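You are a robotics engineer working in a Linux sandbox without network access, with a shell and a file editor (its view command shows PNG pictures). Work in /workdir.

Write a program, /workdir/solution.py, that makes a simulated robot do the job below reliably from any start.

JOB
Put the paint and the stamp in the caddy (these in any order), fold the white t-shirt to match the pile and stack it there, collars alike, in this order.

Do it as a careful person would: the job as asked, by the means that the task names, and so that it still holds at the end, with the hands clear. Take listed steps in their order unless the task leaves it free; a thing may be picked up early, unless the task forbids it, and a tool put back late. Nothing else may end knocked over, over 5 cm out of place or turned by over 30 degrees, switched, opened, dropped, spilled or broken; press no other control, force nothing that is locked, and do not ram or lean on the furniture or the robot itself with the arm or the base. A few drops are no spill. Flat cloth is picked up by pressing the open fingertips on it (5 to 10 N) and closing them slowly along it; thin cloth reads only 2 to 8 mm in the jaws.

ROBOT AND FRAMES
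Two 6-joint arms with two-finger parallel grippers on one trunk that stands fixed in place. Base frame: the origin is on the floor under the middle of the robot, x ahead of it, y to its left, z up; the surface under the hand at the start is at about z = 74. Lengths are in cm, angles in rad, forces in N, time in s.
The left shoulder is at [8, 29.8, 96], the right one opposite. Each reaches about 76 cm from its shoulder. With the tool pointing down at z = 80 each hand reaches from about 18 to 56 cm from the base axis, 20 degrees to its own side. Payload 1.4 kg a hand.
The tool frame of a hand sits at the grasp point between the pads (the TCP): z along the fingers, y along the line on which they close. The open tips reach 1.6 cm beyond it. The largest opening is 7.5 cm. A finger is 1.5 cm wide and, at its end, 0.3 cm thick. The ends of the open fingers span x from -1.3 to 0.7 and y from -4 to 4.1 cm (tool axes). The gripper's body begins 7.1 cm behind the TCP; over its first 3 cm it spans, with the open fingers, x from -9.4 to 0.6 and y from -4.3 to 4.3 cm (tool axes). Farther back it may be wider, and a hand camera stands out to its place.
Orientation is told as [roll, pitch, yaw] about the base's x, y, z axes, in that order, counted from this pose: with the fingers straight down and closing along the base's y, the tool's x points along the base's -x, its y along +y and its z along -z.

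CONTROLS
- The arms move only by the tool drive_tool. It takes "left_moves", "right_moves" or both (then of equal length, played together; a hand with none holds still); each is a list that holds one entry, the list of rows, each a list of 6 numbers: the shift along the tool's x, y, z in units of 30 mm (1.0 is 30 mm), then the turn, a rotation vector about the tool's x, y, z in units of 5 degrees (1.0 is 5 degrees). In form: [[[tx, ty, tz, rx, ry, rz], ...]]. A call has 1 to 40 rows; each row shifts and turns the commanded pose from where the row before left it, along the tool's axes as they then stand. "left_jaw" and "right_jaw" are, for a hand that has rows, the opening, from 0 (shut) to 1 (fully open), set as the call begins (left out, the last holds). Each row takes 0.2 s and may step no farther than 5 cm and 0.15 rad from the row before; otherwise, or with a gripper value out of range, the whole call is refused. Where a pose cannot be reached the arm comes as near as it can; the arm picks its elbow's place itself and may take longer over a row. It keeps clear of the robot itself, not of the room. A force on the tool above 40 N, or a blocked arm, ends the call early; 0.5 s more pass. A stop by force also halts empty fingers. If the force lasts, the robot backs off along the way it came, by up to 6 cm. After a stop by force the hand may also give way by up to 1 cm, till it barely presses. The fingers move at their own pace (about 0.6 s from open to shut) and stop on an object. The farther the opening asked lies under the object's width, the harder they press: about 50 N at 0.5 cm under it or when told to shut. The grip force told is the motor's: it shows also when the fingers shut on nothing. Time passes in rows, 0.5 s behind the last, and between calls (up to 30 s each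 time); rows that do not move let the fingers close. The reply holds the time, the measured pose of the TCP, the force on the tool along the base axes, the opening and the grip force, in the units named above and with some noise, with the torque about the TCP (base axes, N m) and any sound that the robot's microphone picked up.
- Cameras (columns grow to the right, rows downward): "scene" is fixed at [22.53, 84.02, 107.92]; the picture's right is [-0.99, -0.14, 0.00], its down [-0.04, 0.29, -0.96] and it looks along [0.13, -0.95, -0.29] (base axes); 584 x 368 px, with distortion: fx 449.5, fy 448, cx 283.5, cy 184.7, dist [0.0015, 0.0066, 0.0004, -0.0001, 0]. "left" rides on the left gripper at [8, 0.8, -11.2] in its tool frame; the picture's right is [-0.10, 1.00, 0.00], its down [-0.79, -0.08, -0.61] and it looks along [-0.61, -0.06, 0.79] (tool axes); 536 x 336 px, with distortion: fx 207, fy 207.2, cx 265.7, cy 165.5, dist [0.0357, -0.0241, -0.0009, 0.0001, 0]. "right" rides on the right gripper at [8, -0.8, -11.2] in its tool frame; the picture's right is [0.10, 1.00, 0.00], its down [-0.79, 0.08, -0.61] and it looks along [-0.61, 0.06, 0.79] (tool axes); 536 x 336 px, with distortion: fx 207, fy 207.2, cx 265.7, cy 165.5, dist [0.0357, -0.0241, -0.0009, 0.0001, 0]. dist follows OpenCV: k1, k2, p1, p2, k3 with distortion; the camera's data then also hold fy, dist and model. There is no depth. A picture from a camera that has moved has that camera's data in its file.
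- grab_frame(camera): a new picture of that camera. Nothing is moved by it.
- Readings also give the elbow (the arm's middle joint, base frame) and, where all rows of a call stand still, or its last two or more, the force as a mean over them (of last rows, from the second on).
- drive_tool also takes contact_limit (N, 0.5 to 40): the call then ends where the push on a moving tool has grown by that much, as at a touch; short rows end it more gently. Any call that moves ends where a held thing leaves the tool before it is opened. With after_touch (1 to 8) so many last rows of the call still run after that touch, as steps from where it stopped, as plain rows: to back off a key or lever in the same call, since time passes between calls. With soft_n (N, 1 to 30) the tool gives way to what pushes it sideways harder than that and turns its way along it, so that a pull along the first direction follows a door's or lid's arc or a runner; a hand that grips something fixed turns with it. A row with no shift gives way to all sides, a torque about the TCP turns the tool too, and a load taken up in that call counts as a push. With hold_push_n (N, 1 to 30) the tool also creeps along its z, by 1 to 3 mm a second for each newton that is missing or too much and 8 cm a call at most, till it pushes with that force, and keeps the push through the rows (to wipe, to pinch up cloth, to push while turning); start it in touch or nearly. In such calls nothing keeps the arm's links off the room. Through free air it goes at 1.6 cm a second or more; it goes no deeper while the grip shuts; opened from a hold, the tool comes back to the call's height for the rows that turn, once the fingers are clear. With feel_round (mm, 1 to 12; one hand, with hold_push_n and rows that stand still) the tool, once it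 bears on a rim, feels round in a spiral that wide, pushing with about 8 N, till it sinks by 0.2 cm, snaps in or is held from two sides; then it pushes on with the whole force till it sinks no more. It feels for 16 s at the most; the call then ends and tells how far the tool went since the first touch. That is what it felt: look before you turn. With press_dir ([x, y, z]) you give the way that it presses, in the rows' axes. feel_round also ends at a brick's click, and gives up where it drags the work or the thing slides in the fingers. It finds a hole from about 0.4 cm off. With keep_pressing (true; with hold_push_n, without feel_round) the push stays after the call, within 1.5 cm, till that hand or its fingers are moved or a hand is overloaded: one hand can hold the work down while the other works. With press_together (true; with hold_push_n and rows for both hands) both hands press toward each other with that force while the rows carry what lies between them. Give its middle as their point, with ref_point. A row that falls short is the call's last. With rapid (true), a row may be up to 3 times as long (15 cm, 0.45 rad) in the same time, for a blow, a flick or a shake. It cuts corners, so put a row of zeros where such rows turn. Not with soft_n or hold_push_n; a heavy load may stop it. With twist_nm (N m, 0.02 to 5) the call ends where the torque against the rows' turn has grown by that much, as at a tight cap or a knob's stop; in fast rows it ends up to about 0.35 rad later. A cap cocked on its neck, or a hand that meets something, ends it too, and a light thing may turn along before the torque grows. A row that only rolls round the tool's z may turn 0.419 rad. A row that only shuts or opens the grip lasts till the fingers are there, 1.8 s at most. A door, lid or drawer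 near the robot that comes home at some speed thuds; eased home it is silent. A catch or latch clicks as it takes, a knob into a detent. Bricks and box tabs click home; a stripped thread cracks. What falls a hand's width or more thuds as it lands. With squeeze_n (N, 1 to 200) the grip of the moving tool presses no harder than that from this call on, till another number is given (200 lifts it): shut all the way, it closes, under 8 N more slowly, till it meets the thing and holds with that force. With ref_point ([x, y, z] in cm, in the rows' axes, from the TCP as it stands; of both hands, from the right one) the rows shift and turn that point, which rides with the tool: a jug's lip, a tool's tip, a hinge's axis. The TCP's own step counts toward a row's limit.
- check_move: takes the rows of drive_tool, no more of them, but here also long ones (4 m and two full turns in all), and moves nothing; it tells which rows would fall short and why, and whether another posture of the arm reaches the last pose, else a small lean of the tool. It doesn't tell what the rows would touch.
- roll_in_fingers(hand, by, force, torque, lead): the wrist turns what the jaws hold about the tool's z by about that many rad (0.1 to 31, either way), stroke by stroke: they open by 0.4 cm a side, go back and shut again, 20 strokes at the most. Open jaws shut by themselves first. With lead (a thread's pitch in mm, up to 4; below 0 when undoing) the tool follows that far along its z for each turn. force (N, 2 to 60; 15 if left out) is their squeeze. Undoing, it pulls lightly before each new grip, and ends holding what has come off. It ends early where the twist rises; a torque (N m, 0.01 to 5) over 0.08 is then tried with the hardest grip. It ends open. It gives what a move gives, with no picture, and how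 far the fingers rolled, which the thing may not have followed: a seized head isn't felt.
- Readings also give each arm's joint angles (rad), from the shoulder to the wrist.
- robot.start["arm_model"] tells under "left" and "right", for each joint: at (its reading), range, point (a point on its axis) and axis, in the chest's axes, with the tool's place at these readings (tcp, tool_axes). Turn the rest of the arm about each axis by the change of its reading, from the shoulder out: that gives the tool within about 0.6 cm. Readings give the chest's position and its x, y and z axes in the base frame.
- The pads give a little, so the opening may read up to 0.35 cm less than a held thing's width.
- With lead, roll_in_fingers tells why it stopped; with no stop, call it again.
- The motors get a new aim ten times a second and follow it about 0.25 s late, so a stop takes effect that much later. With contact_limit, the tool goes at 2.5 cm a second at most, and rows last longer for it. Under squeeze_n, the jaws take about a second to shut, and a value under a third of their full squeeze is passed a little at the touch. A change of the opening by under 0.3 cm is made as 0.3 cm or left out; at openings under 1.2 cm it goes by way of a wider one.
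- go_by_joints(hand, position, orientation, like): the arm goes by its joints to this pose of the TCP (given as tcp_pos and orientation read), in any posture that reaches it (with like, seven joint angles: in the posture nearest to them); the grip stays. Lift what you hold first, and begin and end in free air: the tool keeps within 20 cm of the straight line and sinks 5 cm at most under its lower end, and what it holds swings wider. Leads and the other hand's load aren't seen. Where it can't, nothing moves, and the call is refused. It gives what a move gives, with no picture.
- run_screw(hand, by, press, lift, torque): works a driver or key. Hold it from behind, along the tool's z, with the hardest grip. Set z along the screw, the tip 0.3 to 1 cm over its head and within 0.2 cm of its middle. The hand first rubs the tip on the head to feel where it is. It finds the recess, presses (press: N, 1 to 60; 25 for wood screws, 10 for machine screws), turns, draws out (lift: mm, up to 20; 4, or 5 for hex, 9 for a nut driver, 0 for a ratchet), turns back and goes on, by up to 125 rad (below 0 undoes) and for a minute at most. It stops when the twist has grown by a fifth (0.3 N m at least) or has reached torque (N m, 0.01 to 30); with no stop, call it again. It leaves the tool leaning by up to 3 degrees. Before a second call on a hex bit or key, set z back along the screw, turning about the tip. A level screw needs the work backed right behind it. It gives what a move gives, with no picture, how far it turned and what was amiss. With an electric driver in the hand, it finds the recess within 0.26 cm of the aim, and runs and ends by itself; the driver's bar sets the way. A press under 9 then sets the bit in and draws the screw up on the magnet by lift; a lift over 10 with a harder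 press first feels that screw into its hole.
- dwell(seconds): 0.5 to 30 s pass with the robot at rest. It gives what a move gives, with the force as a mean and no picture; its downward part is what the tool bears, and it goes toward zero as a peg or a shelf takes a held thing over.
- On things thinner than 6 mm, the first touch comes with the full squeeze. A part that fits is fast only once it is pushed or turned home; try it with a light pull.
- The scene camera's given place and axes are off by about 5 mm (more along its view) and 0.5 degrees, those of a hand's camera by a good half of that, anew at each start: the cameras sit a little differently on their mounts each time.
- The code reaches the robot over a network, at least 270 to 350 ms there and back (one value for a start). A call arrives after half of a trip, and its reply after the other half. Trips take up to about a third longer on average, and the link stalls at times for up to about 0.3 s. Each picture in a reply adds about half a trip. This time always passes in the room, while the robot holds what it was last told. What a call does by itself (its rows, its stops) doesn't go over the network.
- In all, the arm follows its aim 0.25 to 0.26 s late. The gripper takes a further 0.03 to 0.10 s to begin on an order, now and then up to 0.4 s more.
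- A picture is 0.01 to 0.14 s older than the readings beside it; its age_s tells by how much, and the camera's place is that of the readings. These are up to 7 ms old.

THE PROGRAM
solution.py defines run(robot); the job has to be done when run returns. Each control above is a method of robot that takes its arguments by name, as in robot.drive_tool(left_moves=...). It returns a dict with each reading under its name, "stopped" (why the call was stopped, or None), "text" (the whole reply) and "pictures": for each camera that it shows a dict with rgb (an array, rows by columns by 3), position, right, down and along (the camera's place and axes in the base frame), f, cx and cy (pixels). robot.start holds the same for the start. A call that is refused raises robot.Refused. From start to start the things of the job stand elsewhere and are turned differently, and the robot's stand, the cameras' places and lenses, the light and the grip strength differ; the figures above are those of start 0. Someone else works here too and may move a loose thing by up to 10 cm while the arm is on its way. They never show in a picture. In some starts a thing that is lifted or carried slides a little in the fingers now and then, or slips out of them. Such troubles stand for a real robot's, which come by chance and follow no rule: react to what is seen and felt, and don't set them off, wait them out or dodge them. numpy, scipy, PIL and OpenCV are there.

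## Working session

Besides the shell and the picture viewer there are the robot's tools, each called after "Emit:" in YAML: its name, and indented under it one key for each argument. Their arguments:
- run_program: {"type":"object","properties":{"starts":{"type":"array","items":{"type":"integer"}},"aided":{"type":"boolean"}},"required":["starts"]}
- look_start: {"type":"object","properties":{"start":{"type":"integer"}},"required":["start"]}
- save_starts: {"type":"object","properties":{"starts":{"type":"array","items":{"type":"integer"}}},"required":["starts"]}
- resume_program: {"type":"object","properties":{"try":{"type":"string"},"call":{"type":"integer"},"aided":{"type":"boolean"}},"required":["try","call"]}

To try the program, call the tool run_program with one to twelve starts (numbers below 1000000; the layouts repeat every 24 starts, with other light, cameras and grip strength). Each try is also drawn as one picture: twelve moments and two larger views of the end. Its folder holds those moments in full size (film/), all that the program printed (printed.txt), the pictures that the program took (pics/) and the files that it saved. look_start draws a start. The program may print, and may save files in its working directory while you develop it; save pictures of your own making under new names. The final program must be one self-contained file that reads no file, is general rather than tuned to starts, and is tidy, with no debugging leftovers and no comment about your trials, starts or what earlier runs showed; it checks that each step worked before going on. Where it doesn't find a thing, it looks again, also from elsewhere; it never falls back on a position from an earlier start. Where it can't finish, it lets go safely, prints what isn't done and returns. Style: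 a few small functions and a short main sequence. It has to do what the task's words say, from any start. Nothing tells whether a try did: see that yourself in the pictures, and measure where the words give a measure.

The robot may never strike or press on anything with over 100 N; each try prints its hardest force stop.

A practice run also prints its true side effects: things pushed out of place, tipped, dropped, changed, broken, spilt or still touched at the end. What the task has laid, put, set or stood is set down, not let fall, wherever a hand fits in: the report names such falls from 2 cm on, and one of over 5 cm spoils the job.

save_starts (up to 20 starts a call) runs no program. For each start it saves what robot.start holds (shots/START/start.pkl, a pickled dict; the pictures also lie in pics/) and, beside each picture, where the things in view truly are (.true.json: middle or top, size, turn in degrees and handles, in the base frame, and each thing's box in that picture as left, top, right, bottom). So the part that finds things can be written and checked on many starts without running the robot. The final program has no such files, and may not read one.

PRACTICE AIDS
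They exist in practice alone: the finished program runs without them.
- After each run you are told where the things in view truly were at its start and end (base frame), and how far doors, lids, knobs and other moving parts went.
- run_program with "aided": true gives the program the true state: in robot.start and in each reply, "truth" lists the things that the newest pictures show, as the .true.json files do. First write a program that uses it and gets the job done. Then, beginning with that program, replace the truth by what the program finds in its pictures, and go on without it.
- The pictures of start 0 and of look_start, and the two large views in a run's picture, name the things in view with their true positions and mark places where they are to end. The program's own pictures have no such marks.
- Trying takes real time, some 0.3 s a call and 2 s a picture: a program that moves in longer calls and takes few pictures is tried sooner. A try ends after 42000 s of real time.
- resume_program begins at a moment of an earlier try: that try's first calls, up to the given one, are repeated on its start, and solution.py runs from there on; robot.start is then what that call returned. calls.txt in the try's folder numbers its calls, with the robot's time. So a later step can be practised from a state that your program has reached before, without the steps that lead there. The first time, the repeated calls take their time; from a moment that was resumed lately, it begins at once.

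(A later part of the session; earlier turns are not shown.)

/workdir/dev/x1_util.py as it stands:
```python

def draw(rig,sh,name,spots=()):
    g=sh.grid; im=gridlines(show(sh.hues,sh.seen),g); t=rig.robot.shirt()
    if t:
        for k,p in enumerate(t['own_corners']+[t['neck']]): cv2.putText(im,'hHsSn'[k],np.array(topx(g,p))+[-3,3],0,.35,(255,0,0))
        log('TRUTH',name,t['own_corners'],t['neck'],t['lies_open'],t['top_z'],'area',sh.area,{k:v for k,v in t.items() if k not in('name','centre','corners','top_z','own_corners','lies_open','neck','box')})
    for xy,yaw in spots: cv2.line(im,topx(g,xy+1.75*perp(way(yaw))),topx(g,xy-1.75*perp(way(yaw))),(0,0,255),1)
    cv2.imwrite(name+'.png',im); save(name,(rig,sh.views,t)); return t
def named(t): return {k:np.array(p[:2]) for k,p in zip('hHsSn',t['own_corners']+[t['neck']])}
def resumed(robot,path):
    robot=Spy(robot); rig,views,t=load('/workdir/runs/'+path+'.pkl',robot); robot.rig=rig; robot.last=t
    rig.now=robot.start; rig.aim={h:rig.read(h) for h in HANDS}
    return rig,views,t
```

```bash
cd /workdir/dev; ls -la; wc -l p*.py e*.py x*.py devtools.py; cat build.sh; cat p1_geom.py p2_vision.py
```

```text
total 30248
drwxr-xr-x 3 agent agent    4096 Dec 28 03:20 .
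drwxr-xr-x 8 agent agent    4096 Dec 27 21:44 ..
-rw-r--r-- 1 agent agent 1169912 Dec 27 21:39 M0.pkl
-rw-r--r-- 1 agent agent  804408 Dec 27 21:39 M1.pkl
-rw-r--r-- 1 agent agent  709078 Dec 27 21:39 M17.pkl
-rw-r--r-- 1 agent agent  505878 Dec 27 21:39 M18.pkl
-rw-r--r-- 1 agent agent  542806 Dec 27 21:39 M19.pkl
-rw-r--r-- 1 agent agent  616120 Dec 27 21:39 M4.pkl
-rw-r--r-- 1 agent agent    3072 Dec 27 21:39 P0.pkl
-rw-r--r-- 1 agent agent    3072 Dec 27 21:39 P1.pkl
-rw-r--r-- 1 agent agent    3072 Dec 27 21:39 P17.pkl
-rw-r--r-- 1 agent agent    3072 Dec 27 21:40 P19.pkl
-rw-r--r-- 1 agent agent    3072 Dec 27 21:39 P4.pkl
drwxr-xr-x 2 agent agent    4096 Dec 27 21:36 __pycache__
-rw-r--r-- 1 agent agent    3340 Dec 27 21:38 ba.py
-rw-r--r-- 1 agent agent    2265 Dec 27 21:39 ba2.py
-rw-r--r-- 1 agent agent    2596 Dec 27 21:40 ba3.py
-rw-r--r-- 1 agent agent    3060 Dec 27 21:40 ba4.py
-rw-r--r-- 1 agent agent    1329 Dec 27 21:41 ba5.py
-rwxr-xr-x 1 agent agent     173 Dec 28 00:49 build.sh
-rw-r--r-- 1 agent agent    1854 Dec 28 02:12 caps.pkl
-rw-r--r-- 1 agent agent    1572 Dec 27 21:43 col.py
-rw-r--r-- 1 agent agent 1374104 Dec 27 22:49 coll.pkl
-rw-r--r-- 1 agent agent  839404 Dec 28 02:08 coll2.pkl
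-rw-r--r-- 1 agent agent   59202 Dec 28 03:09 core.py
-rw-r--r-- 1 agent agent    1076 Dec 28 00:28 crop.py
-rw-r--r-- 1 agent agent    4953 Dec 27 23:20 devtools.py
-rw-r--r-- 1 agent agent    1430 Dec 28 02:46 dry.py
-rw-r--r-- 1 agent agent    1351 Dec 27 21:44 e1.py
-rw-r--r-- 1 agent agent    2168 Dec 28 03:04 e10.py
-rw-r--r-- 1 agent agent    4056 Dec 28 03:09 e11.py
-rw-r--r-- 1 agent agent     932 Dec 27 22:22 e2.py
-rw-r--r-- 1 agent agent    1714 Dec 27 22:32 e3.py
-rw-r--r-- 1 agent agent    2648 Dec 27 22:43 e4.py
-rw-r--r-- 1 agent agent    3494 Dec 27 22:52 e5.py
-rw-r--r-- 1 agent agent   10051 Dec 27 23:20 e6.py
-rw-r--r-- 1 agent agent    3026 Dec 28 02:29 e7.py
-rw-r--r-- 1 agent agent    2301 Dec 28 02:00 e8.py
-rw-r--r-- 1 agent agent    2723 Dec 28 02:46 e9.py
-rw-r--r-- 1 agent agent     535 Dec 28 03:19 each.py
-rw-r--r-- 1 agent agent    1037 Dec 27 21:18 err.py
-rw-r--r-- 1 agent agent    1583 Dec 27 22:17 lay.py
-rw-r--r-- 1 agent agent   28221 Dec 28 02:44 layouts.pkl
-rw-r--r-- 1 agent agent    4870 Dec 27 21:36 lib.py
-rw-r--r-- 1 agent agent 3450326 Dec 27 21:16 m0.png
-rw-r--r-- 1 agent agent 3518890 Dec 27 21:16 m1.png
-rw-r--r-- 1 agent agent 3498143 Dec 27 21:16 m2.png
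-rw-r--r-- 1 agent agent 3365968 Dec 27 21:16 m3.png
-rw-r--r-- 1 agent agent 3528743 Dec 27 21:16 m4.png
-rw-r--r-- 1 agent agent 3461594 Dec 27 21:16 m5.png
-rwxr-xr-x 1 agent agent     803 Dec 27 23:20 mm.py
-rw-r--r-- 1 agent agent    1044 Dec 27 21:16 mont.py
-rw-r--r-- 1 agent agent    4038 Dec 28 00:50 p1_geom.py
-rw-r--r-- 1 agent agent   11948 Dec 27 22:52 p2_vision.py
-rw-r--r-- 1 agent agent   11073 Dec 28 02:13 p3_rig.py
-rw-r--r-- 1 agent agent    1072 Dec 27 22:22 p4_survey.py
-rw-r--r-- 1 agent agent    7056 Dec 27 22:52 p5_things.py
-rw-r--r-- 1 agent agent    6517 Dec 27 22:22 p6_stow.py
-rw-r--r-- 1 agent agent    7997 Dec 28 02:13 p7_cloth.py
-rw-r--r-- 1 agent agent    2760 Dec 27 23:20 p8_plan.py
-rw-r--r-- 1 agent agent     564 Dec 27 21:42 plank.py
-rwxr-xr-x 1 agent agent     139 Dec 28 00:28 seq.sh
-rw-r--r-- 1 agent agent     946 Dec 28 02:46 sheet.py
-rw-r--r-- 1 agent agent     948 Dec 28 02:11 t1.py
-rw-r--r-- 1 agent agent     238 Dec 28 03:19 t10.py
-rw-r--r-- 1 agent agent    1165 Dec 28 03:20 t11.py
-rw-r--r-- 1 agent agent     944 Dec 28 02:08 t2.py
-rw-r--r-- 1 agent agent    4256 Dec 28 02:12 t3.py
-rw-r--r-- 1 agent agent     466 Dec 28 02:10 t4.py
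-rw-r--r-- 1 agent agent     649 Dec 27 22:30 t5.py
-rw-r--r-- 1 agent agent     961 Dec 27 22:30 t6.py
-rw-r--r-- 1 agent agent     278 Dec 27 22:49 t7.py
-rw-r--r-- 1 agent agent    1792 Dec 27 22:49 t8.py
-rw-r--r-- 1 agent agent    1046 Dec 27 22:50 t9.py
-rw-r--r-- 1 agent agent     633 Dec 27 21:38 tex.py
-rw-r--r-- 1 agent agent 2670836 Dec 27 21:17 top.png
-rw-r--r-- 1 agent agent    1251 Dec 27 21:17 top.py
-rw-r--r-- 1 agent agent       5 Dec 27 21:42 true_poses.pkl
-rw-r--r-- 1 agent agent  476872 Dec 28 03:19 v.png
-rw-r--r-- 1 agent agent     841 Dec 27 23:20 x0_begin.py
-rw-r--r-- 1 agent agent     947 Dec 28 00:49 x1_util.py
-rw-r--r-- 1 agent agent    1611 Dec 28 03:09 x2_fold.py
  115 p1_geom.py
  243 p2_vision.py
  217 p3_rig.py
   28 p4_survey.py
  139 p5_things.py
  136 p6_stow.py
  158 p7_cloth.py
   58 p8_plan.py
   11 plank.py
   26 e1.py
   36 e10.py
   63 e11.py
   21 e2.py
   27 e3.py
   51 e4.py
   60 e5.py
  156 e6.py
   47 e7.py
   40 e8.py
   42 e9.py
   10 each.py
   23 err.py
   19 x0_begin.py
   13 x1_util.py
   26 x2_fold.py
   90 devtools.py
 1855 total
#!/bin/bash
cd /workdir/dev; cat p[0-9]*.py devtools.py x0_begin.py x1_util.py > core.py; cat core.py ${1:-/dev/null} > ../solution.py; python3 -m py_compile ../solution.py
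"""Put the paint and the stamp in the caddy, then fold the white t-shirt and stack it on the pile.

Lengths are in cm.  "World" poses lie in a frame that is calibrated on the grain of the table;
"read" poses are those that the robot reports and is steered by.
"""
from itertools import permutations

import cv2
import numpy as np
from scipy import ndimage
from scipy.optimize import least_squares, minimize
from scipy.spatial import cKDTree
from scipy.spatial.distance import cdist
from scipy.spatial.transform import Rotation

HANDS = ("left", "right")
TABLE = 74.0
UP = np.array([0.0, 0.0, 1.0])


class Failed(Exception):
    """A step that could not be done."""


# ---------------------------------------------------------------- geometry and the arms

BASE = {"left": np.array([6.0, 30.0, 96.0]), "right": np.array([6.0, -30.0, 96.0])}
UPPER, FORE, WRIST, KINK = 26.4, 25.22, 7.39, 0.2403
TOOL = np.array([4.39, 0.0, 16.65])
DOWN = np.diag([-1.0, 1.0, -1.0])
TIP = 1.6


def other(hand):
    return HANDS[hand == "left"]


def unit(v):
    return np.asarray(v, float) / (np.linalg.norm(v) + 1e-12)


def way(angle):
    return np.array([np.cos(angle), np.sin(angle)])


def heading(v):
    return float(np.arctan2(v[1], v[0]))


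def perp(v):
    return np.array([-v[1], v[0]])


def wrap(angle):
    return (angle + np.pi) % (2 * np.pi) - np.pi


def at(xy, height):
    return np.array([xy[0], xy[1], TABLE + height])


def turn(vector):
    return cv2.Rodrigues(np.asarray(vector, float))[0]


def azimuth(hand, p):
    return heading(np.asarray(p)[:2] - BASE[hand][:2])


def attitude(yaw, tilt=0.0, toward=None):
    """Tool axes: fingers down and turned by yaw, their tips swung by tilt toward a heading."""
    axis = -perp(way(yaw if toward is None else toward))
    return turn(np.r_[axis, 0] * tilt) @ turn(UP * yaw) @ DOWN


def joints(hand, p, R):
    """The joint angles of a pose, and how far inside their ranges they lie."""
    w = p - R @ TOOL - BASE[hand]
    swing = heading(w)
    M = turn(-UP * swing) @ R
    side, pitch = np.arcsin(np.clip(M[1, 2], -1, 1)), np.arctan2(M[0, 2], -M[2, 2])
    r, h = np.hypot(w[0], w[1]) - 2 - WRIST * np.sin(pitch), w[2] + WRIST * np.cos(pitch)
    span = np.hypot(r, h)
    bend = np.arccos(np.clip((span ** 2 - UPPER ** 2 - FORE ** 2) / (2 * UPPER * FORE), -1, 1))
    lift = np.arctan2(r, h) - np.arctan2(FORE * np.sin(bend), UPPER + FORE * np.cos(bend))
    nod = np.pi - pitch - lift - bend - KINK
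    roll = heading(np.array([-np.cos(pitch), 0, -np.sin(pitch)]) @ M)
    room = min((UPPER + FORE - span) / 12, lift + 1.536, 2.059 - lift, 2.6 - bend,
               1.536 - abs(nod), 1.536 - abs(side), 2.059 - abs(roll))
    return np.array([swing, lift, bend, nod, side, roll]), room


def chain(hand, q):
    """Shoulder, elbow, wrist, hand and TCP of an arm, and the tool's axes."""
    swing, lift, bend, nod, side, roll = q
    pitch = np.pi - nod - lift - bend - KINK
    steps = [(2, np.pi / 2), (UPPER, lift), (FORE, lift + bend), (WRIST, np.pi - pitch)]
    Z = turn(UP * swing)
    points = BASE[hand] + np.cumsum([[n * np.sin(a), 0, n * np.cos(a)] for n, a in steps], 0) @ Z.T
    R = Z @ turn([0, -pitch, 0]) @ turn([side, 0, 0]) @ turn([0, 0, roll]) @ DOWN
    return np.vstack([points, points[-1] + R @ TOOL]), R


# Expected sizes of an arm's errors: joint offsets, sag, shift of its base, camera mount.
ERROR_SIZE = np.array([.015, .01, .01, .06, .06, .06] + [.015, .015, .015, .01] + [2.5, 2.5, 1.]
                      + [.005] * 3 + [.25] * 3)


def corrected(hand, pose, error, q=None):
    """Where a read pose truly lies, given the arm's errors."""
    q = joints(hand, *pose)[0] if q is None else q
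    fore, pitch = np.sin(q[1] + q[2]), np.sin(q[1] + q[2] + q[3] + KINK)
    sag = error[6:10] * [np.sin(q[1]) + 0.6 * fore, fore, pitch, np.sin(q[5])]
    (read, read_axes), (true, true_axes) = chain(hand, q), chain(hand, q + error[:6] + np.r_[0, sag, 0])
    return pose[0] + true[-1] - read[-1] + error[10:13], true_axes @ read_axes.T @ pose[1]


# ---------------------------------------------------------------- pictures

class View:
    """A picture of a hand camera, with the readings of both arms when it was taken."""

    def __init__(self, rig, hand, picture):
        self.rig, self.hand, self.lens = rig, hand, picture
        self.read = {h: rig.read(h) for h in HANDS}
        self.opening = rig.opening(hand)
        axes = np.column_stack([picture[k] for k in ("right", "down", "along")])
        p, R = self.read[hand]
        self.mount = R.T @ (picture["position"] - p), R.T @ axes
        self.q = joints(hand, p, R)[0]
        rgb = np.asarray(picture["rgb"], np.float32) + 4
        self.shade = np.log(rgb.mean(2))
        self.rgb = cv2.GaussianBlur(rgb, (0, 0), 0.8)
        self.clear = self.unhidden()
        self.known_hues = None

    def camera(self, error=None):
        error = self.rig.error[self.hand] if error is None else error
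        p, R = corrected(self.hand, self.read[self.hand], error, self.q)
        return p + R @ (self.mount[0] + error[16:]), R @ turn(error[13:16]) @ self.mount[1]

    def pixels(self, points, camera=None, kind=np.float32):
        """Columns and rows at which points appear; far outside the picture if they don't."""
        p, R = camera or self.camera()
        c = (points - p) @ R
        x, y = (c[..., i] / np.maximum(c[..., 2], 1e-3) for i in (0, 1))
        k1, k2, p1, p2, k3 = self.lens["dist"]
        r2 = np.minimum(x * x + y * y, 3.0)
        bulge = 1 + r2 * (k1 + r2 * (k2 + r2 * k3))
        u = self.lens["f"] * (x * bulge + 2 * p1 * x * y + p2 * (r2 + 2 * x * x)) + self.lens["cx"]
        v = self.lens["fy"] * (y * bulge + 2 * p2 * x * y + p1 * (r2 + 2 * y * y)) + self.lens["cy"]
        return [np.clip(np.where(c[..., 2] > 0.5, w, -999), -999, 1999).astype(kind) for w in (u, v)]

    def unhidden(self):
        """The pixels that show neither this hand's gripper, nor either arm, nor their shelf."""
        clear = np.ones(self.shade.shape, np.uint8)
        half = self.opening / 2
        solids = [[(x, s * (half + y), z) for x, y, z in
                   [(1, -.3, 2), (-1.6, -.3, 2), (1, .7, 2), (-1.6, .7, 2), (1.2, -.3, -7.5), (1.2, 3.6, -6.4),
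                    (-9.6, -.3, -6.4), (-9.6, 3.6, -6.4)]] for s in (-1, 1)]
        solids.append([(x, y, z) for x in (1.2, -9.6) for y in (-5.4, 5.4) for z in (-6.6, -14)])
        for solid in solids:
            outline = np.column_stack(self.pixels(np.array(solid), self.mount))
            cv2.fillConvexPoly(clear, cv2.convexHull(outline.astype(np.int32)), 0)
        camera = self.camera()
        shelf = np.stack(np.meshgrid(np.linspace(-10, 16.3, 14), np.linspace(-44, 44, 45), [79.5, 86]), -1)
        outline = np.column_stack(self.pixels(shelf.reshape(-1, 3), camera))
        outline = outline[(np.abs(outline - [268, 168]) < [480, 400]).all(1)]
        if len(outline) > 2:
            cv2.fillConvexPoly(clear, cv2.convexHull(outline.astype(np.int32)), 0)
        for hand in HANDS:
            links, R = chain(hand, joints(hand, *self.read[hand])[0])
            links = np.vstack([BASE[hand] - 10 * UP, links[:-1], links[-1] - R @ [3, 0, 4]])
            links = links[:3] if hand == self.hand else links
            for ball in np.linspace(links[:-1], links[1:], 8).reshape(-1, 3):
                depth = (ball - camera[0]) @ camera[1][:, 2]
                if depth > 7:
                    u, v = self.pixels(ball, camera)
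                    stretch = np.linalg.norm(ball - camera[0]) / depth
                    cv2.circle(clear, (int(u), int(v)), int(6.5 * self.lens["f"] * min(stretch, 2) / depth), 0, -1)
        return cv2.erode(clear, np.ones((7, 7), np.uint8), borderValue=0)

    def hues(self, cast=None):
        """Log red/green, log blue/green and log brightness, all counted from the table's."""
        if cast is None and self.known_hues is not None:
            return self.known_hues
        red, green, blue = np.log(self.rgb).transpose(2, 0, 1)
        hues = np.dstack([red - green, blue - green, np.log(self.rgb.max(2))])
        hues[..., :2] -= self.rig.cast[self.hand] if cast is None else cast
        table = hues[(np.abs(hues[..., :2]).max(-1) < 0.06) & (hues[..., 2] > 4.3), 2]
        hues[..., 2] -= np.median(table) if len(table) > 2000 else 5.2
        self.known_hues = hues if cast is None else None
        return hues

    def sample(self, image, points, camera=None):
        return cv2.remap(image.astype(np.float32), *self.pixels(points, camera), cv2.INTER_LINEAR)


def bare(hues):
    red, blue, light = np.moveaxis(hues, -1, 0)
    return (red > -0.13) & (red < 0.3) & (abs(blue - 0.33 * red) < 0.075) & (light > -1.2)


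def white(hues):
    red, blue, light = np.moveaxis(hues, -1, 0)
    return (red < -0.17) & (red > -0.55) & (abs(blue + 0.09) < 0.12) & (light > -1.1)


def yellow(hues):
    red, blue, light = np.moveaxis(hues, -1, 0)
    return (blue < -0.45) & (red < -0.28 - 0.2 * blue) & (light > -1.6)


def teal(hues):
    red, blue, light = np.moveaxis(hues, -1, 0)
    return (red < -0.75) & (blue > -0.1) & (light > -1.8)


def scarlet(hues):
    red, blue, light = np.moveaxis(hues, -1, 0)
    return (red > 0.5) & (blue < 0.55) & (light > -0.7)


def wooden(hues):
    red, blue, light = np.moveaxis(hues, -1, 0)
    return (blue < -0.24) & (red > -0.28 - 0.2 * blue) & (red < 0.45) & (light > -1.1)


def colour_cast(views):
    """The table's hue in a camera: the reddest of the commonest hues."""
    hues = np.vstack([v.hues(cast=0.0)[(v.clear > 0) & (v.rgb.max(2) > 66)] for v in views])
    edges = np.arange(-0.8, 1.2, 0.02)
    count = ndimage.gaussian_filter(np.histogram2d(hues[:, 0], hues[:, 1], (edges, edges))[0], 1)
    peaks = np.argwhere((count == ndimage.maximum_filter(count, 7)) & (count > 0.15 * count.max()))
    return edges[peaks[np.argmax(peaks.sum(1))]] + 0.01


class Grid:
    """A raster on the table: rows run along x, columns along y."""

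    def __init__(self, low, high, cell):
        self.low, self.cell = np.asarray(low, float), cell
        axes = [np.arange(a, b, cell) for a, b in zip(low, high)]
        self.xy = np.stack(np.meshgrid(*axes, indexing="ij"), -1)

    def points(self, height=0.0):
        return np.dstack([self.xy, np.full(self.xy.shape[:2], TABLE + height)])

    def place(self, index):
        return self.low + np.asarray(index) * self.cell

    def value(self, image, xy):
        index = np.moveaxis((np.asarray(xy, float) - self.low) / self.cell, -1, 0)
        flat = ndimage.map_coordinates(image.astype(np.float32), index.reshape(2, -1), order=1)
        return flat.reshape(index.shape[1:])

    def disc(self, radius):
        size = 2 * int(round(radius / self.cell)) + 1
        return cv2.getStructuringElement(cv2.MORPH_ELLIPSE, (size, size))

    def opened(self, mask, radius):
        return cv2.morphologyEx(mask.astype(np.uint8), cv2.MORPH_OPEN, self.disc(radius)) > 0

    def closed(self, mask, radius):
        return cv2.morphologyEx(mask.astype(np.uint8), cv2.MORPH_CLOSE, self.disc(radius)) > 0

    def distance(self, mask):
        """Distance to the outline of a mask: negative inside it."""
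        return (ndimage.distance_transform_edt(~mask) - ndimage.distance_transform_edt(mask)) * self.cell


def largest(mask):
    labels, count = ndimage.label(mask)
    return labels == 1 + np.argmax(np.bincount(labels.ravel())[1:]) if count else mask


def from_above(views, grid, height):
    """The hues on a level plane, each from the view that shows it best, and how well (0: not at all)."""
    points = grid.points(height)
    best, hues = np.zeros(points.shape[:2], np.float32), np.zeros(points.shape, np.float32)
    for view in views:
        camera = view.camera()
        ray = points - camera[0]
        worth = (view.sample(view.clear, points, camera) > 0.99) * ray[..., 2] ** 2 / (ray ** 2).sum(-1) ** 1.5
        seen = view.sample(view.hues(), points, camera)
        better = (worth > best) & (seen[..., 2] > -1.8)
        hues[better], best[better] = seen[better], worth[better]
    return hues, best


# ---------------------------------------------------------------- calibration on the table's grain

def grain(view, grid):
    """The table's fine grain as a view shows it from above, and where it does."""
    points, camera = grid.points(), view.camera()
    usable = cv2.erode((bare(view.hues()) & (view.clear > 0)).astype(np.uint8), np.ones((5, 5), np.uint8))
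    steep = np.linalg.norm(points - camera[0], axis=-1) < 2.2 * (camera[0][2] - TABLE)
    mask = ((view.sample(usable, points, camera) > 0.99) & steep).astype(np.float32)

    def mean(image, sigma):
        return cv2.GaussianBlur(image * mask, (0, 0), sigma) / (cv2.GaussianBlur(mask, (0, 0), sigma) + 1e-3)

    shade = view.sample(view.shade, points, camera)
    fine = cv2.GaussianBlur((shade - mean(shade, 3)) * mask, (0, 0), 0.7)
    return fine / (np.sqrt(mean(fine ** 2, 6)) + 1e-3) * mask, cv2.blur(mask, (25, 25))


def matches(first, second, search):
    """Raster places of patches of grain in one view, and where they lie in another."""
    (a, a_cover), (b, b_cover), half = first, second, 12
    found = []
    for i, j in np.argwhere((a_cover[::16, ::16] > 0.95) & (b_cover[::16, ::16] > 0.7)) * 16:
        reach = half + search
        if min(i, j, a.shape[0] - 1 - i, a.shape[1] - 1 - j) < reach:
            continue
        fit = cv2.matchTemplate(b[i - reach:i + reach + 1, j - reach:j + reach + 1],
                                a[i - half:i + half + 1, j - half:j + half + 1], cv2.TM_CCORR)
        r, c = np.unravel_index(np.argmax(fit), fit.shape)
        if 0 < min(r, c) and max(r, c) < 2 * search and fit[r, c] > 0.3 * (2 * half + 1) ** 2:
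            peak = [(up - down) / (2 * (2 * fit[r, c] - up - down))
                    for down, up in (fit[[r - 1, r + 1], c], fit[r, [c - 1, c + 1]])]
            found.append([i, j, i + r - search + peak[0], j + c - search + peak[1]])
    found = np.array(found).reshape(-1, 4)
    if len(found) < 9:
        return found[:0]
    agreed = cv2.findHomography(found[:, :2], found[:, 2:], cv2.RANSAC, 1.2)[1].ravel() > 0
    return found[agreed] if agreed.sum() >= 9 else found[:0]


def calibrate(rig, views, search):
    """Fit the errors of both arms so that all views agree on the grain; return what is left over."""
    grid = Grid((-5, -90), (95, 70), 0.25)
    grains, cameras = [grain(v, grid) for v in views], [v.camera() for v in views]
    pairs, rays = [], []
    for i in range(len(views)):
        for j in range(i):
            found = matches(grains[i], grains[j], int(search / grid.cell))
            for match in found[::max(1, len(found) // 12)]:
                pairs.append((i, j))
                rays.append([(at(grid.place(index), 0) - cameras[k][0]) @ cameras[k][1]
                             for k, index in ((i, match[:2]), (j, match[2:]))])
    pairs, rays = np.array(pairs).reshape(-1, 2), np.array(rays)
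    sides = np.array([HANDS.index(v.hand) for v in views])
    if len(pairs) < 100 or np.count_nonzero(sides[pairs[:, 0]] != sides[pairs[:, 1]]) < 20:
        return np.inf

    def misfit(x):
        errors = dict(zip(HANDS, x.reshape(2, -1) * ERROR_SIZE))
        p, R = map(np.array, zip(*[v.camera(errors[v.hand]) for v in views]))
        d = np.einsum("nkij,nkj->nki", R[pairs], rays)
        spots = p[pairs][..., :2] + d[..., :2] * ((TABLE - p[pairs][..., 2]) / d[..., 2])[..., None]
        rest = [corrected(h, (BASE[h] + [35, 0, -12], DOWN), errors[h])[0] - BASE[h] - [35, 0, -12] for h in HANDS]
        return np.r_[(spots[:, 0] - spots[:, 1]).ravel() / 0.5, x, np.ravel(rest) / 0.5]

    x = np.concatenate([rig.error[h] / ERROR_SIZE for h in HANDS])
    fit = least_squares(misfit, x, loss="soft_l1", max_nfev=15)
    rig.error = dict(zip(HANDS, fit.x.reshape(2, -1) * ERROR_SIZE))
    return 0.5 * np.median(np.linalg.norm(fit.fun[:2 * len(pairs)].reshape(-1, 2), axis=1))
```

```bash
cd /workdir/dev; cat p3_rig.py
```

```text
# ---------------------------------------------------------------- moving

# Balls (x, y, z, radius) that cover the parts of an arm, each in the axes of its part.
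LINKS = [np.linspace([0, 0, 6, 5.2], [0, 0, 28, 5.2], 5),
         np.vstack([np.linspace([-7.5, 0, 2.5, 4.6], [0.8, 0, 24, 4.0], 7)]
                   + [np.linspace([-4.8, y, 1.2, 2.7], [-2.1, y / 4, 11.3, 2.7], 4) for y in (-8, 8)]),
         np.array([(0, -1.1, 1, 4), (0, 1.1, 1, 4), (-6.3, 0, 5, 3.4), (-6.7, 0, 7.8, 3.4)])]
PALM = np.array([(-4.4, 0, z, 3.1) for z in (-19.6, -15.5, -11.5)] + [(8.4, 0, -12, 1.8), (4, 0, -12.5, 1.3)]
                + [(x, y, -6.9, 1.5) for x in (-8.2, -1.6) for y in (-5.1, -1.7, 1.7, 5.1)])
FINGER = np.array([(-0.2, 0.3, 1.2, 0.9), (-1.8, 0.4, -1.2, 1.3), (-4.5, 0.8, -3.3, 1.3), (-7.8, 1.2, -5.2, 1.2),
                   (-0.4, 1.4, -4.6, 1.4)])


def arm_balls(hand, pose, opening):
    """The balls of an arm at a pose: those of its links, of its palm, and last those of its fingers."""
    q = joints(hand, *pose)[0]
    finger = FINGER + [0, opening / 2, 0, 0]
    frames = [turn(UP * q[0]) @ turn([0, angle, 0]) for angle in (q[1], q[1] + q[2], q[1:4].sum() + KINK)] + [pose[1]]
    parts = LINKS + [np.vstack([PALM, finger, finger * [1, -1, 1, 1]])]
    return np.vstack([np.column_stack([origin + balls[:, :3] @ axes.T, balls[:, 3]])
                      for origin, axes, balls in zip([*chain(hand, q)[0][:3], pose[0]], frames, parts)])


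class Rig:
    """The robot, steered by world poses: pairs of a TCP and the tool's axes."""

    def __init__(self, robot):
        self.robot, self.now = robot, robot.start
        self.error = {h: np.zeros(len(ERROR_SIZE)) for h in HANDS}
        self.cast = {h: np.zeros(2) for h in HANDS}
        self.aim = {h: self.read(h) for h in HANDS}
        self.obstacles = {}

    def read(self, hand):
        R = Rotation.from_euler("xyz", self.now[hand + "_orientation"]).as_matrix() @ DOWN
        return np.array(self.now[hand + "_tcp_pos"], float), R

    def pose(self, hand):
        return corrected(hand, self.read(hand), self.error[hand])

    def opening(self, hand):
        return self.now[hand + "_opening"]

    def as_read(self, hand, pose):
        p, R = pose
        for _ in range(3):
            q, Q = corrected(hand, (p, R), self.error[hand])
            p, R = p + pose[0] - q, pose[1] @ Q.T @ R
        return p, R

    def stance(self, hand, pose, opening):
        """The arm's balls at a pose, and its room: above zero where it's clear of its shelf, the table and the things."""
        p, R = corrected(hand, pose, self.error[hand])
        read = 2 * pose[0] - p, pose[1] @ R.T @ pose[1]
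        room, balls = joints(hand, *read)[1], arm_balls(hand, read, opening)
        lower = balls[len(LINKS[0]):]
        gaps = np.linalg.norm(np.maximum(np.abs(lower[:, :3]) - [16.6, 43.7, 87], 0), axis=1)
        xy, height = (lower[:, :2] + pose[0][:2] - read[0][:2]), lower[:, 2] + pose[0][2] - read[0][2] - TABLE
        gaps = np.minimum(gaps, np.where((lower[:, :3] - read[0]) @ read[1][:, 2] < -4, height - 0.5, np.inf))
        for posts in self.obstacles.values():
            aside = np.maximum(cdist(xy, posts[:, :2]) - posts[:, 2], 0)
            gaps = np.minimum(gaps, np.hypot(aside, np.maximum(height[:, None] - posts[:, 3], 0)).min(1) - 0.5)
        return min(room, (gaps - lower[:, 3] - 0.5).min() / 10), balls

    def room(self, hand, pose, opening=4.5):
        return self.stance(hand, pose, opening)[0]

    def look(self, hand):
        return View(self, hand, self.robot.grab_frame(camera=hand)["pictures"][hand])

    def drive(self, paths, jaws=None, pressing=False, **options):
        """Play lists of read poses, one row for each; tell whether they ran to their end."""
        count = max(map(len, paths.values()))
        options.update({h + "_jaw": float(np.clip(width / 7.5, 0, 1)) for h, width in (jaws or {}).items()})
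        for first in range(0, count, 40):
            for hand, path in paths.items():
                rows = []
                for k in range(first, min(first + 40, count)):
                    (p, R), (q, Q) = self.aim[hand], path[min(k, len(path) - 1)]
                    spin = Rotation.from_matrix(R.T @ Q).as_rotvec(degrees=True)
                    rows.append(np.r_[R.T @ (q - p) / 3, spin / 5].tolist())
                    self.aim[hand] = q, Q
                options[hand + "_moves"] = [rows]
            self.now = self.robot.drive_tool(**options)
            whole = not self.now["stopped"] and "out of reach" not in self.now["text"]
            for hand in paths:
                if not whole or "hold_push_n" in options:
                    self.aim[hand] = self.read(hand)
                elif not pressing:
                    self.aim[hand] = between(self.aim[hand], self.read(hand), 0.4)
            if not whole:
                return False
        return True

    def move(self, goals, step=3.0, swing=0.12, hold=0, **options):
        """Take hands in step through their lists of world poses, along straight lines."""
        legs = {h: [self.aim[h]] + [self.as_read(h, pose) for pose in poses] for h, poses in goals.items()}
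        paths = {h: [] for h in goals}
        for k in range(min(map(len, legs.values())) - 1):
            rows = max(rows_for(leg[k], leg[k + 1], step, swing) for leg in legs.values())
            for hand, leg in legs.items():
                paths[hand] += [between(leg[k], leg[k + 1], (i + 1) / rows) for i in range(rows)]
        return self.drive({h: path + path[-1:] * hold for h, path in paths.items()}, **options)

    def travel(self, goals, height=13.0, **options):
        """Take empty hands to world poses by their joints, over whatever stands on the table."""
        paths = {}
        for hand, goal in goals.items():
            stops = [self.aim[hand], self.as_read(hand, goal)]
            for end, where in ((stops[0], 1), (stops[-1], -1)):
                if end[0][2] < TABLE + height and np.linalg.norm((stops[0][0] - stops[-1][0])[:2]) > 3:
                    stops.insert(where, raised(hand, end, TABLE + height))
            paths[hand] = sum((by_joints(hand, a, b) for a, b in zip(stops, stops[1:])), [])
        if len(paths) == 2:
            orders = [paths] + [{h: paths[h], other(h): [self.aim[other(h)]] * len(paths[h]) + paths[other(h)]} for h in HANDS]
            paths = max(orders, key=lambda order: min(5.0, *[apart({h: path[min(k, len(path) - 1)] for h, path in order.items()})
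                                                             for k in range(max(map(len, order.values())))]))
        return self.drive(paths, **options)

    def settle(self, goals, within=0.25):
        """Make up for what friction holds the hands back by."""
        for _ in range(2):
            off = {h: [goal] for h, goal in goals.items() if np.linalg.norm(self.pose(h)[0] - goal[0]) > within}
            if not off:
                return
            self.aim.update({h: self.read(h) for h in off})
            self.move(off)

    def grip(self, jaws, rows=3, **options):
        return self.drive({h: [self.aim[h]] * rows for h in jaws}, jaws, pressing=True, **options)


def gaps_between(left, right):
    """The gap between the two arms, for each set of balls of the left one and each of the right."""
    left, right = np.array(left), np.array(right)
    spans = cdist(left[..., :3].reshape(-1, 3), right[..., :3].reshape(-1, 3)).reshape(left.shape[:2] + right.shape[:2])
    return (spans - left[0, :, 3, None, None] - right[0, :, 3]).min((1, 3))


def apart(poses, opening=7.5):
    return gaps_between(*[[arm_balls(h, poses[h], opening)] for h in HANDS])[0, 0]


def choose(rig, options, opening):
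    """From each hand's list of (cost, pose): the poses that are best together, and the least room they leave."""
    rooms, costs, balls, poses = [], [], [], []
    for hand in sorted(options):
        found = [(*rig.stance(hand, pose, opening), cost, pose) for cost, pose in options[hand]]
        found = sorted(found, key=lambda o: o[2] - min(o[0], 0.1))[:50]
        for column, values in zip((rooms, balls, costs, poses), zip(*found)):
            column.append(values)
    rooms, costs = list(np.meshgrid(*rooms, indexing="ij")), np.meshgrid(*costs, indexing="ij")
    if len(options) == 2:
        rooms.append((gaps_between(*balls) - 1) / 35)
    worth = np.minimum(rooms, 0.1).sum(0) + 3 * np.minimum(rooms, 0.02).sum(0) - np.sum(costs, 0)
    best = np.unravel_index(np.argmax(worth), worth.shape)
    return {h: found[k] for h, found, k in zip(sorted(options), poses, best)}, np.min(rooms, 0)[best]


def between(a, b, share):
    spin = Rotation.from_matrix(a[1].T @ b[1]).as_rotvec()
    return a[0] + share * (b[0] - a[0]), a[1] @ turn(share * spin)


def rows_for(a, b, step, swing):
    angle = Rotation.from_matrix(a[1].T @ b[1]).magnitude()
    return max(1, int(np.ceil(max(np.linalg.norm(b[0] - a[0]) / step, angle / swing))))


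def raised(hand, pose, z):
    """A pose straight above another, leaning outward as far as the arm needs for it."""
    p = np.array([*pose[0][:2], z])
    axis = np.r_[-perp(way(azimuth(hand, p))), 0]
    poses = [(p, turn(axis * lean) @ pose[1]) for lean in np.arange(0, 0.9, 0.05)]
    return next((pose for pose in poses if joints(hand, *pose)[1] > 0.03), poses[-1])


def by_joints(hand, a, b):
    """Rows from one pose to another along which the joints turn evenly."""
    qa, qb = joints(hand, *a)[0], joints(hand, *b)[0]
    if rows_for(a, b, 20, 0.5) == 1:
        rows = rows_for(a, b, 4, 0.14)
        return [between(a, b, (i + 1) / rows) for i in range(rows)]
    for rows in range(rows_for(a, b, 4.5, 0.14), 200):
        path = [a] + [(p[-1], R) for p, R in (chain(hand, q) for q in np.linspace(qa, qb, rows + 1)[1:-1])] + [b]
        path = [(np.array([*p[:2], max(p[2], min(a[0][2], b[0][2]))]), R) for p, R in path]
        if all(rows_for(s, t, 4.8, 0.145) == 1 for s, t in zip(path, path[1:])):
            return path[1:]
    raise Failed("no way for the arm")


def outlook(hand, swing, radius, height, yaw=0.0, tilt=0.0):
    """A pose given round an arm's base, in degrees that count toward the robot's middle."""
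    swing, yaw = np.radians([swing, swing + yaw]) * (1 if hand == "right" else -1)
    return at(BASE[hand][:2] + radius * way(swing), height), attitude(yaw, np.radians(tilt), swing)


def vantage(rig, hand, xy, distance=32.0, twist=0.0):
    """The pose from which a hand's camera looks most steeply down on a place, or None."""
    bearing = azimuth(hand, xy)
    for tilt in np.arange(-0.3, 1.0, 0.08):
        for share in (1.0, 0.85):
            R = attitude(bearing + twist, tilt, bearing)
            p = at(xy, 0) - R @ (distance * share * np.array([-0.29, 0, 0.96]) + [8, 0, -11.2])
            if p[2] > TABLE + 12.5 and rig.room(hand, (p, R), 7.5) > 0.04:
                return p, R
    return None


def nearer(xy):
    return "left" if xy[1] > 0 else "right"


def parked(hand):
    return outlook(hand, -10 if hand == "left" else -35, 24, 26)
```

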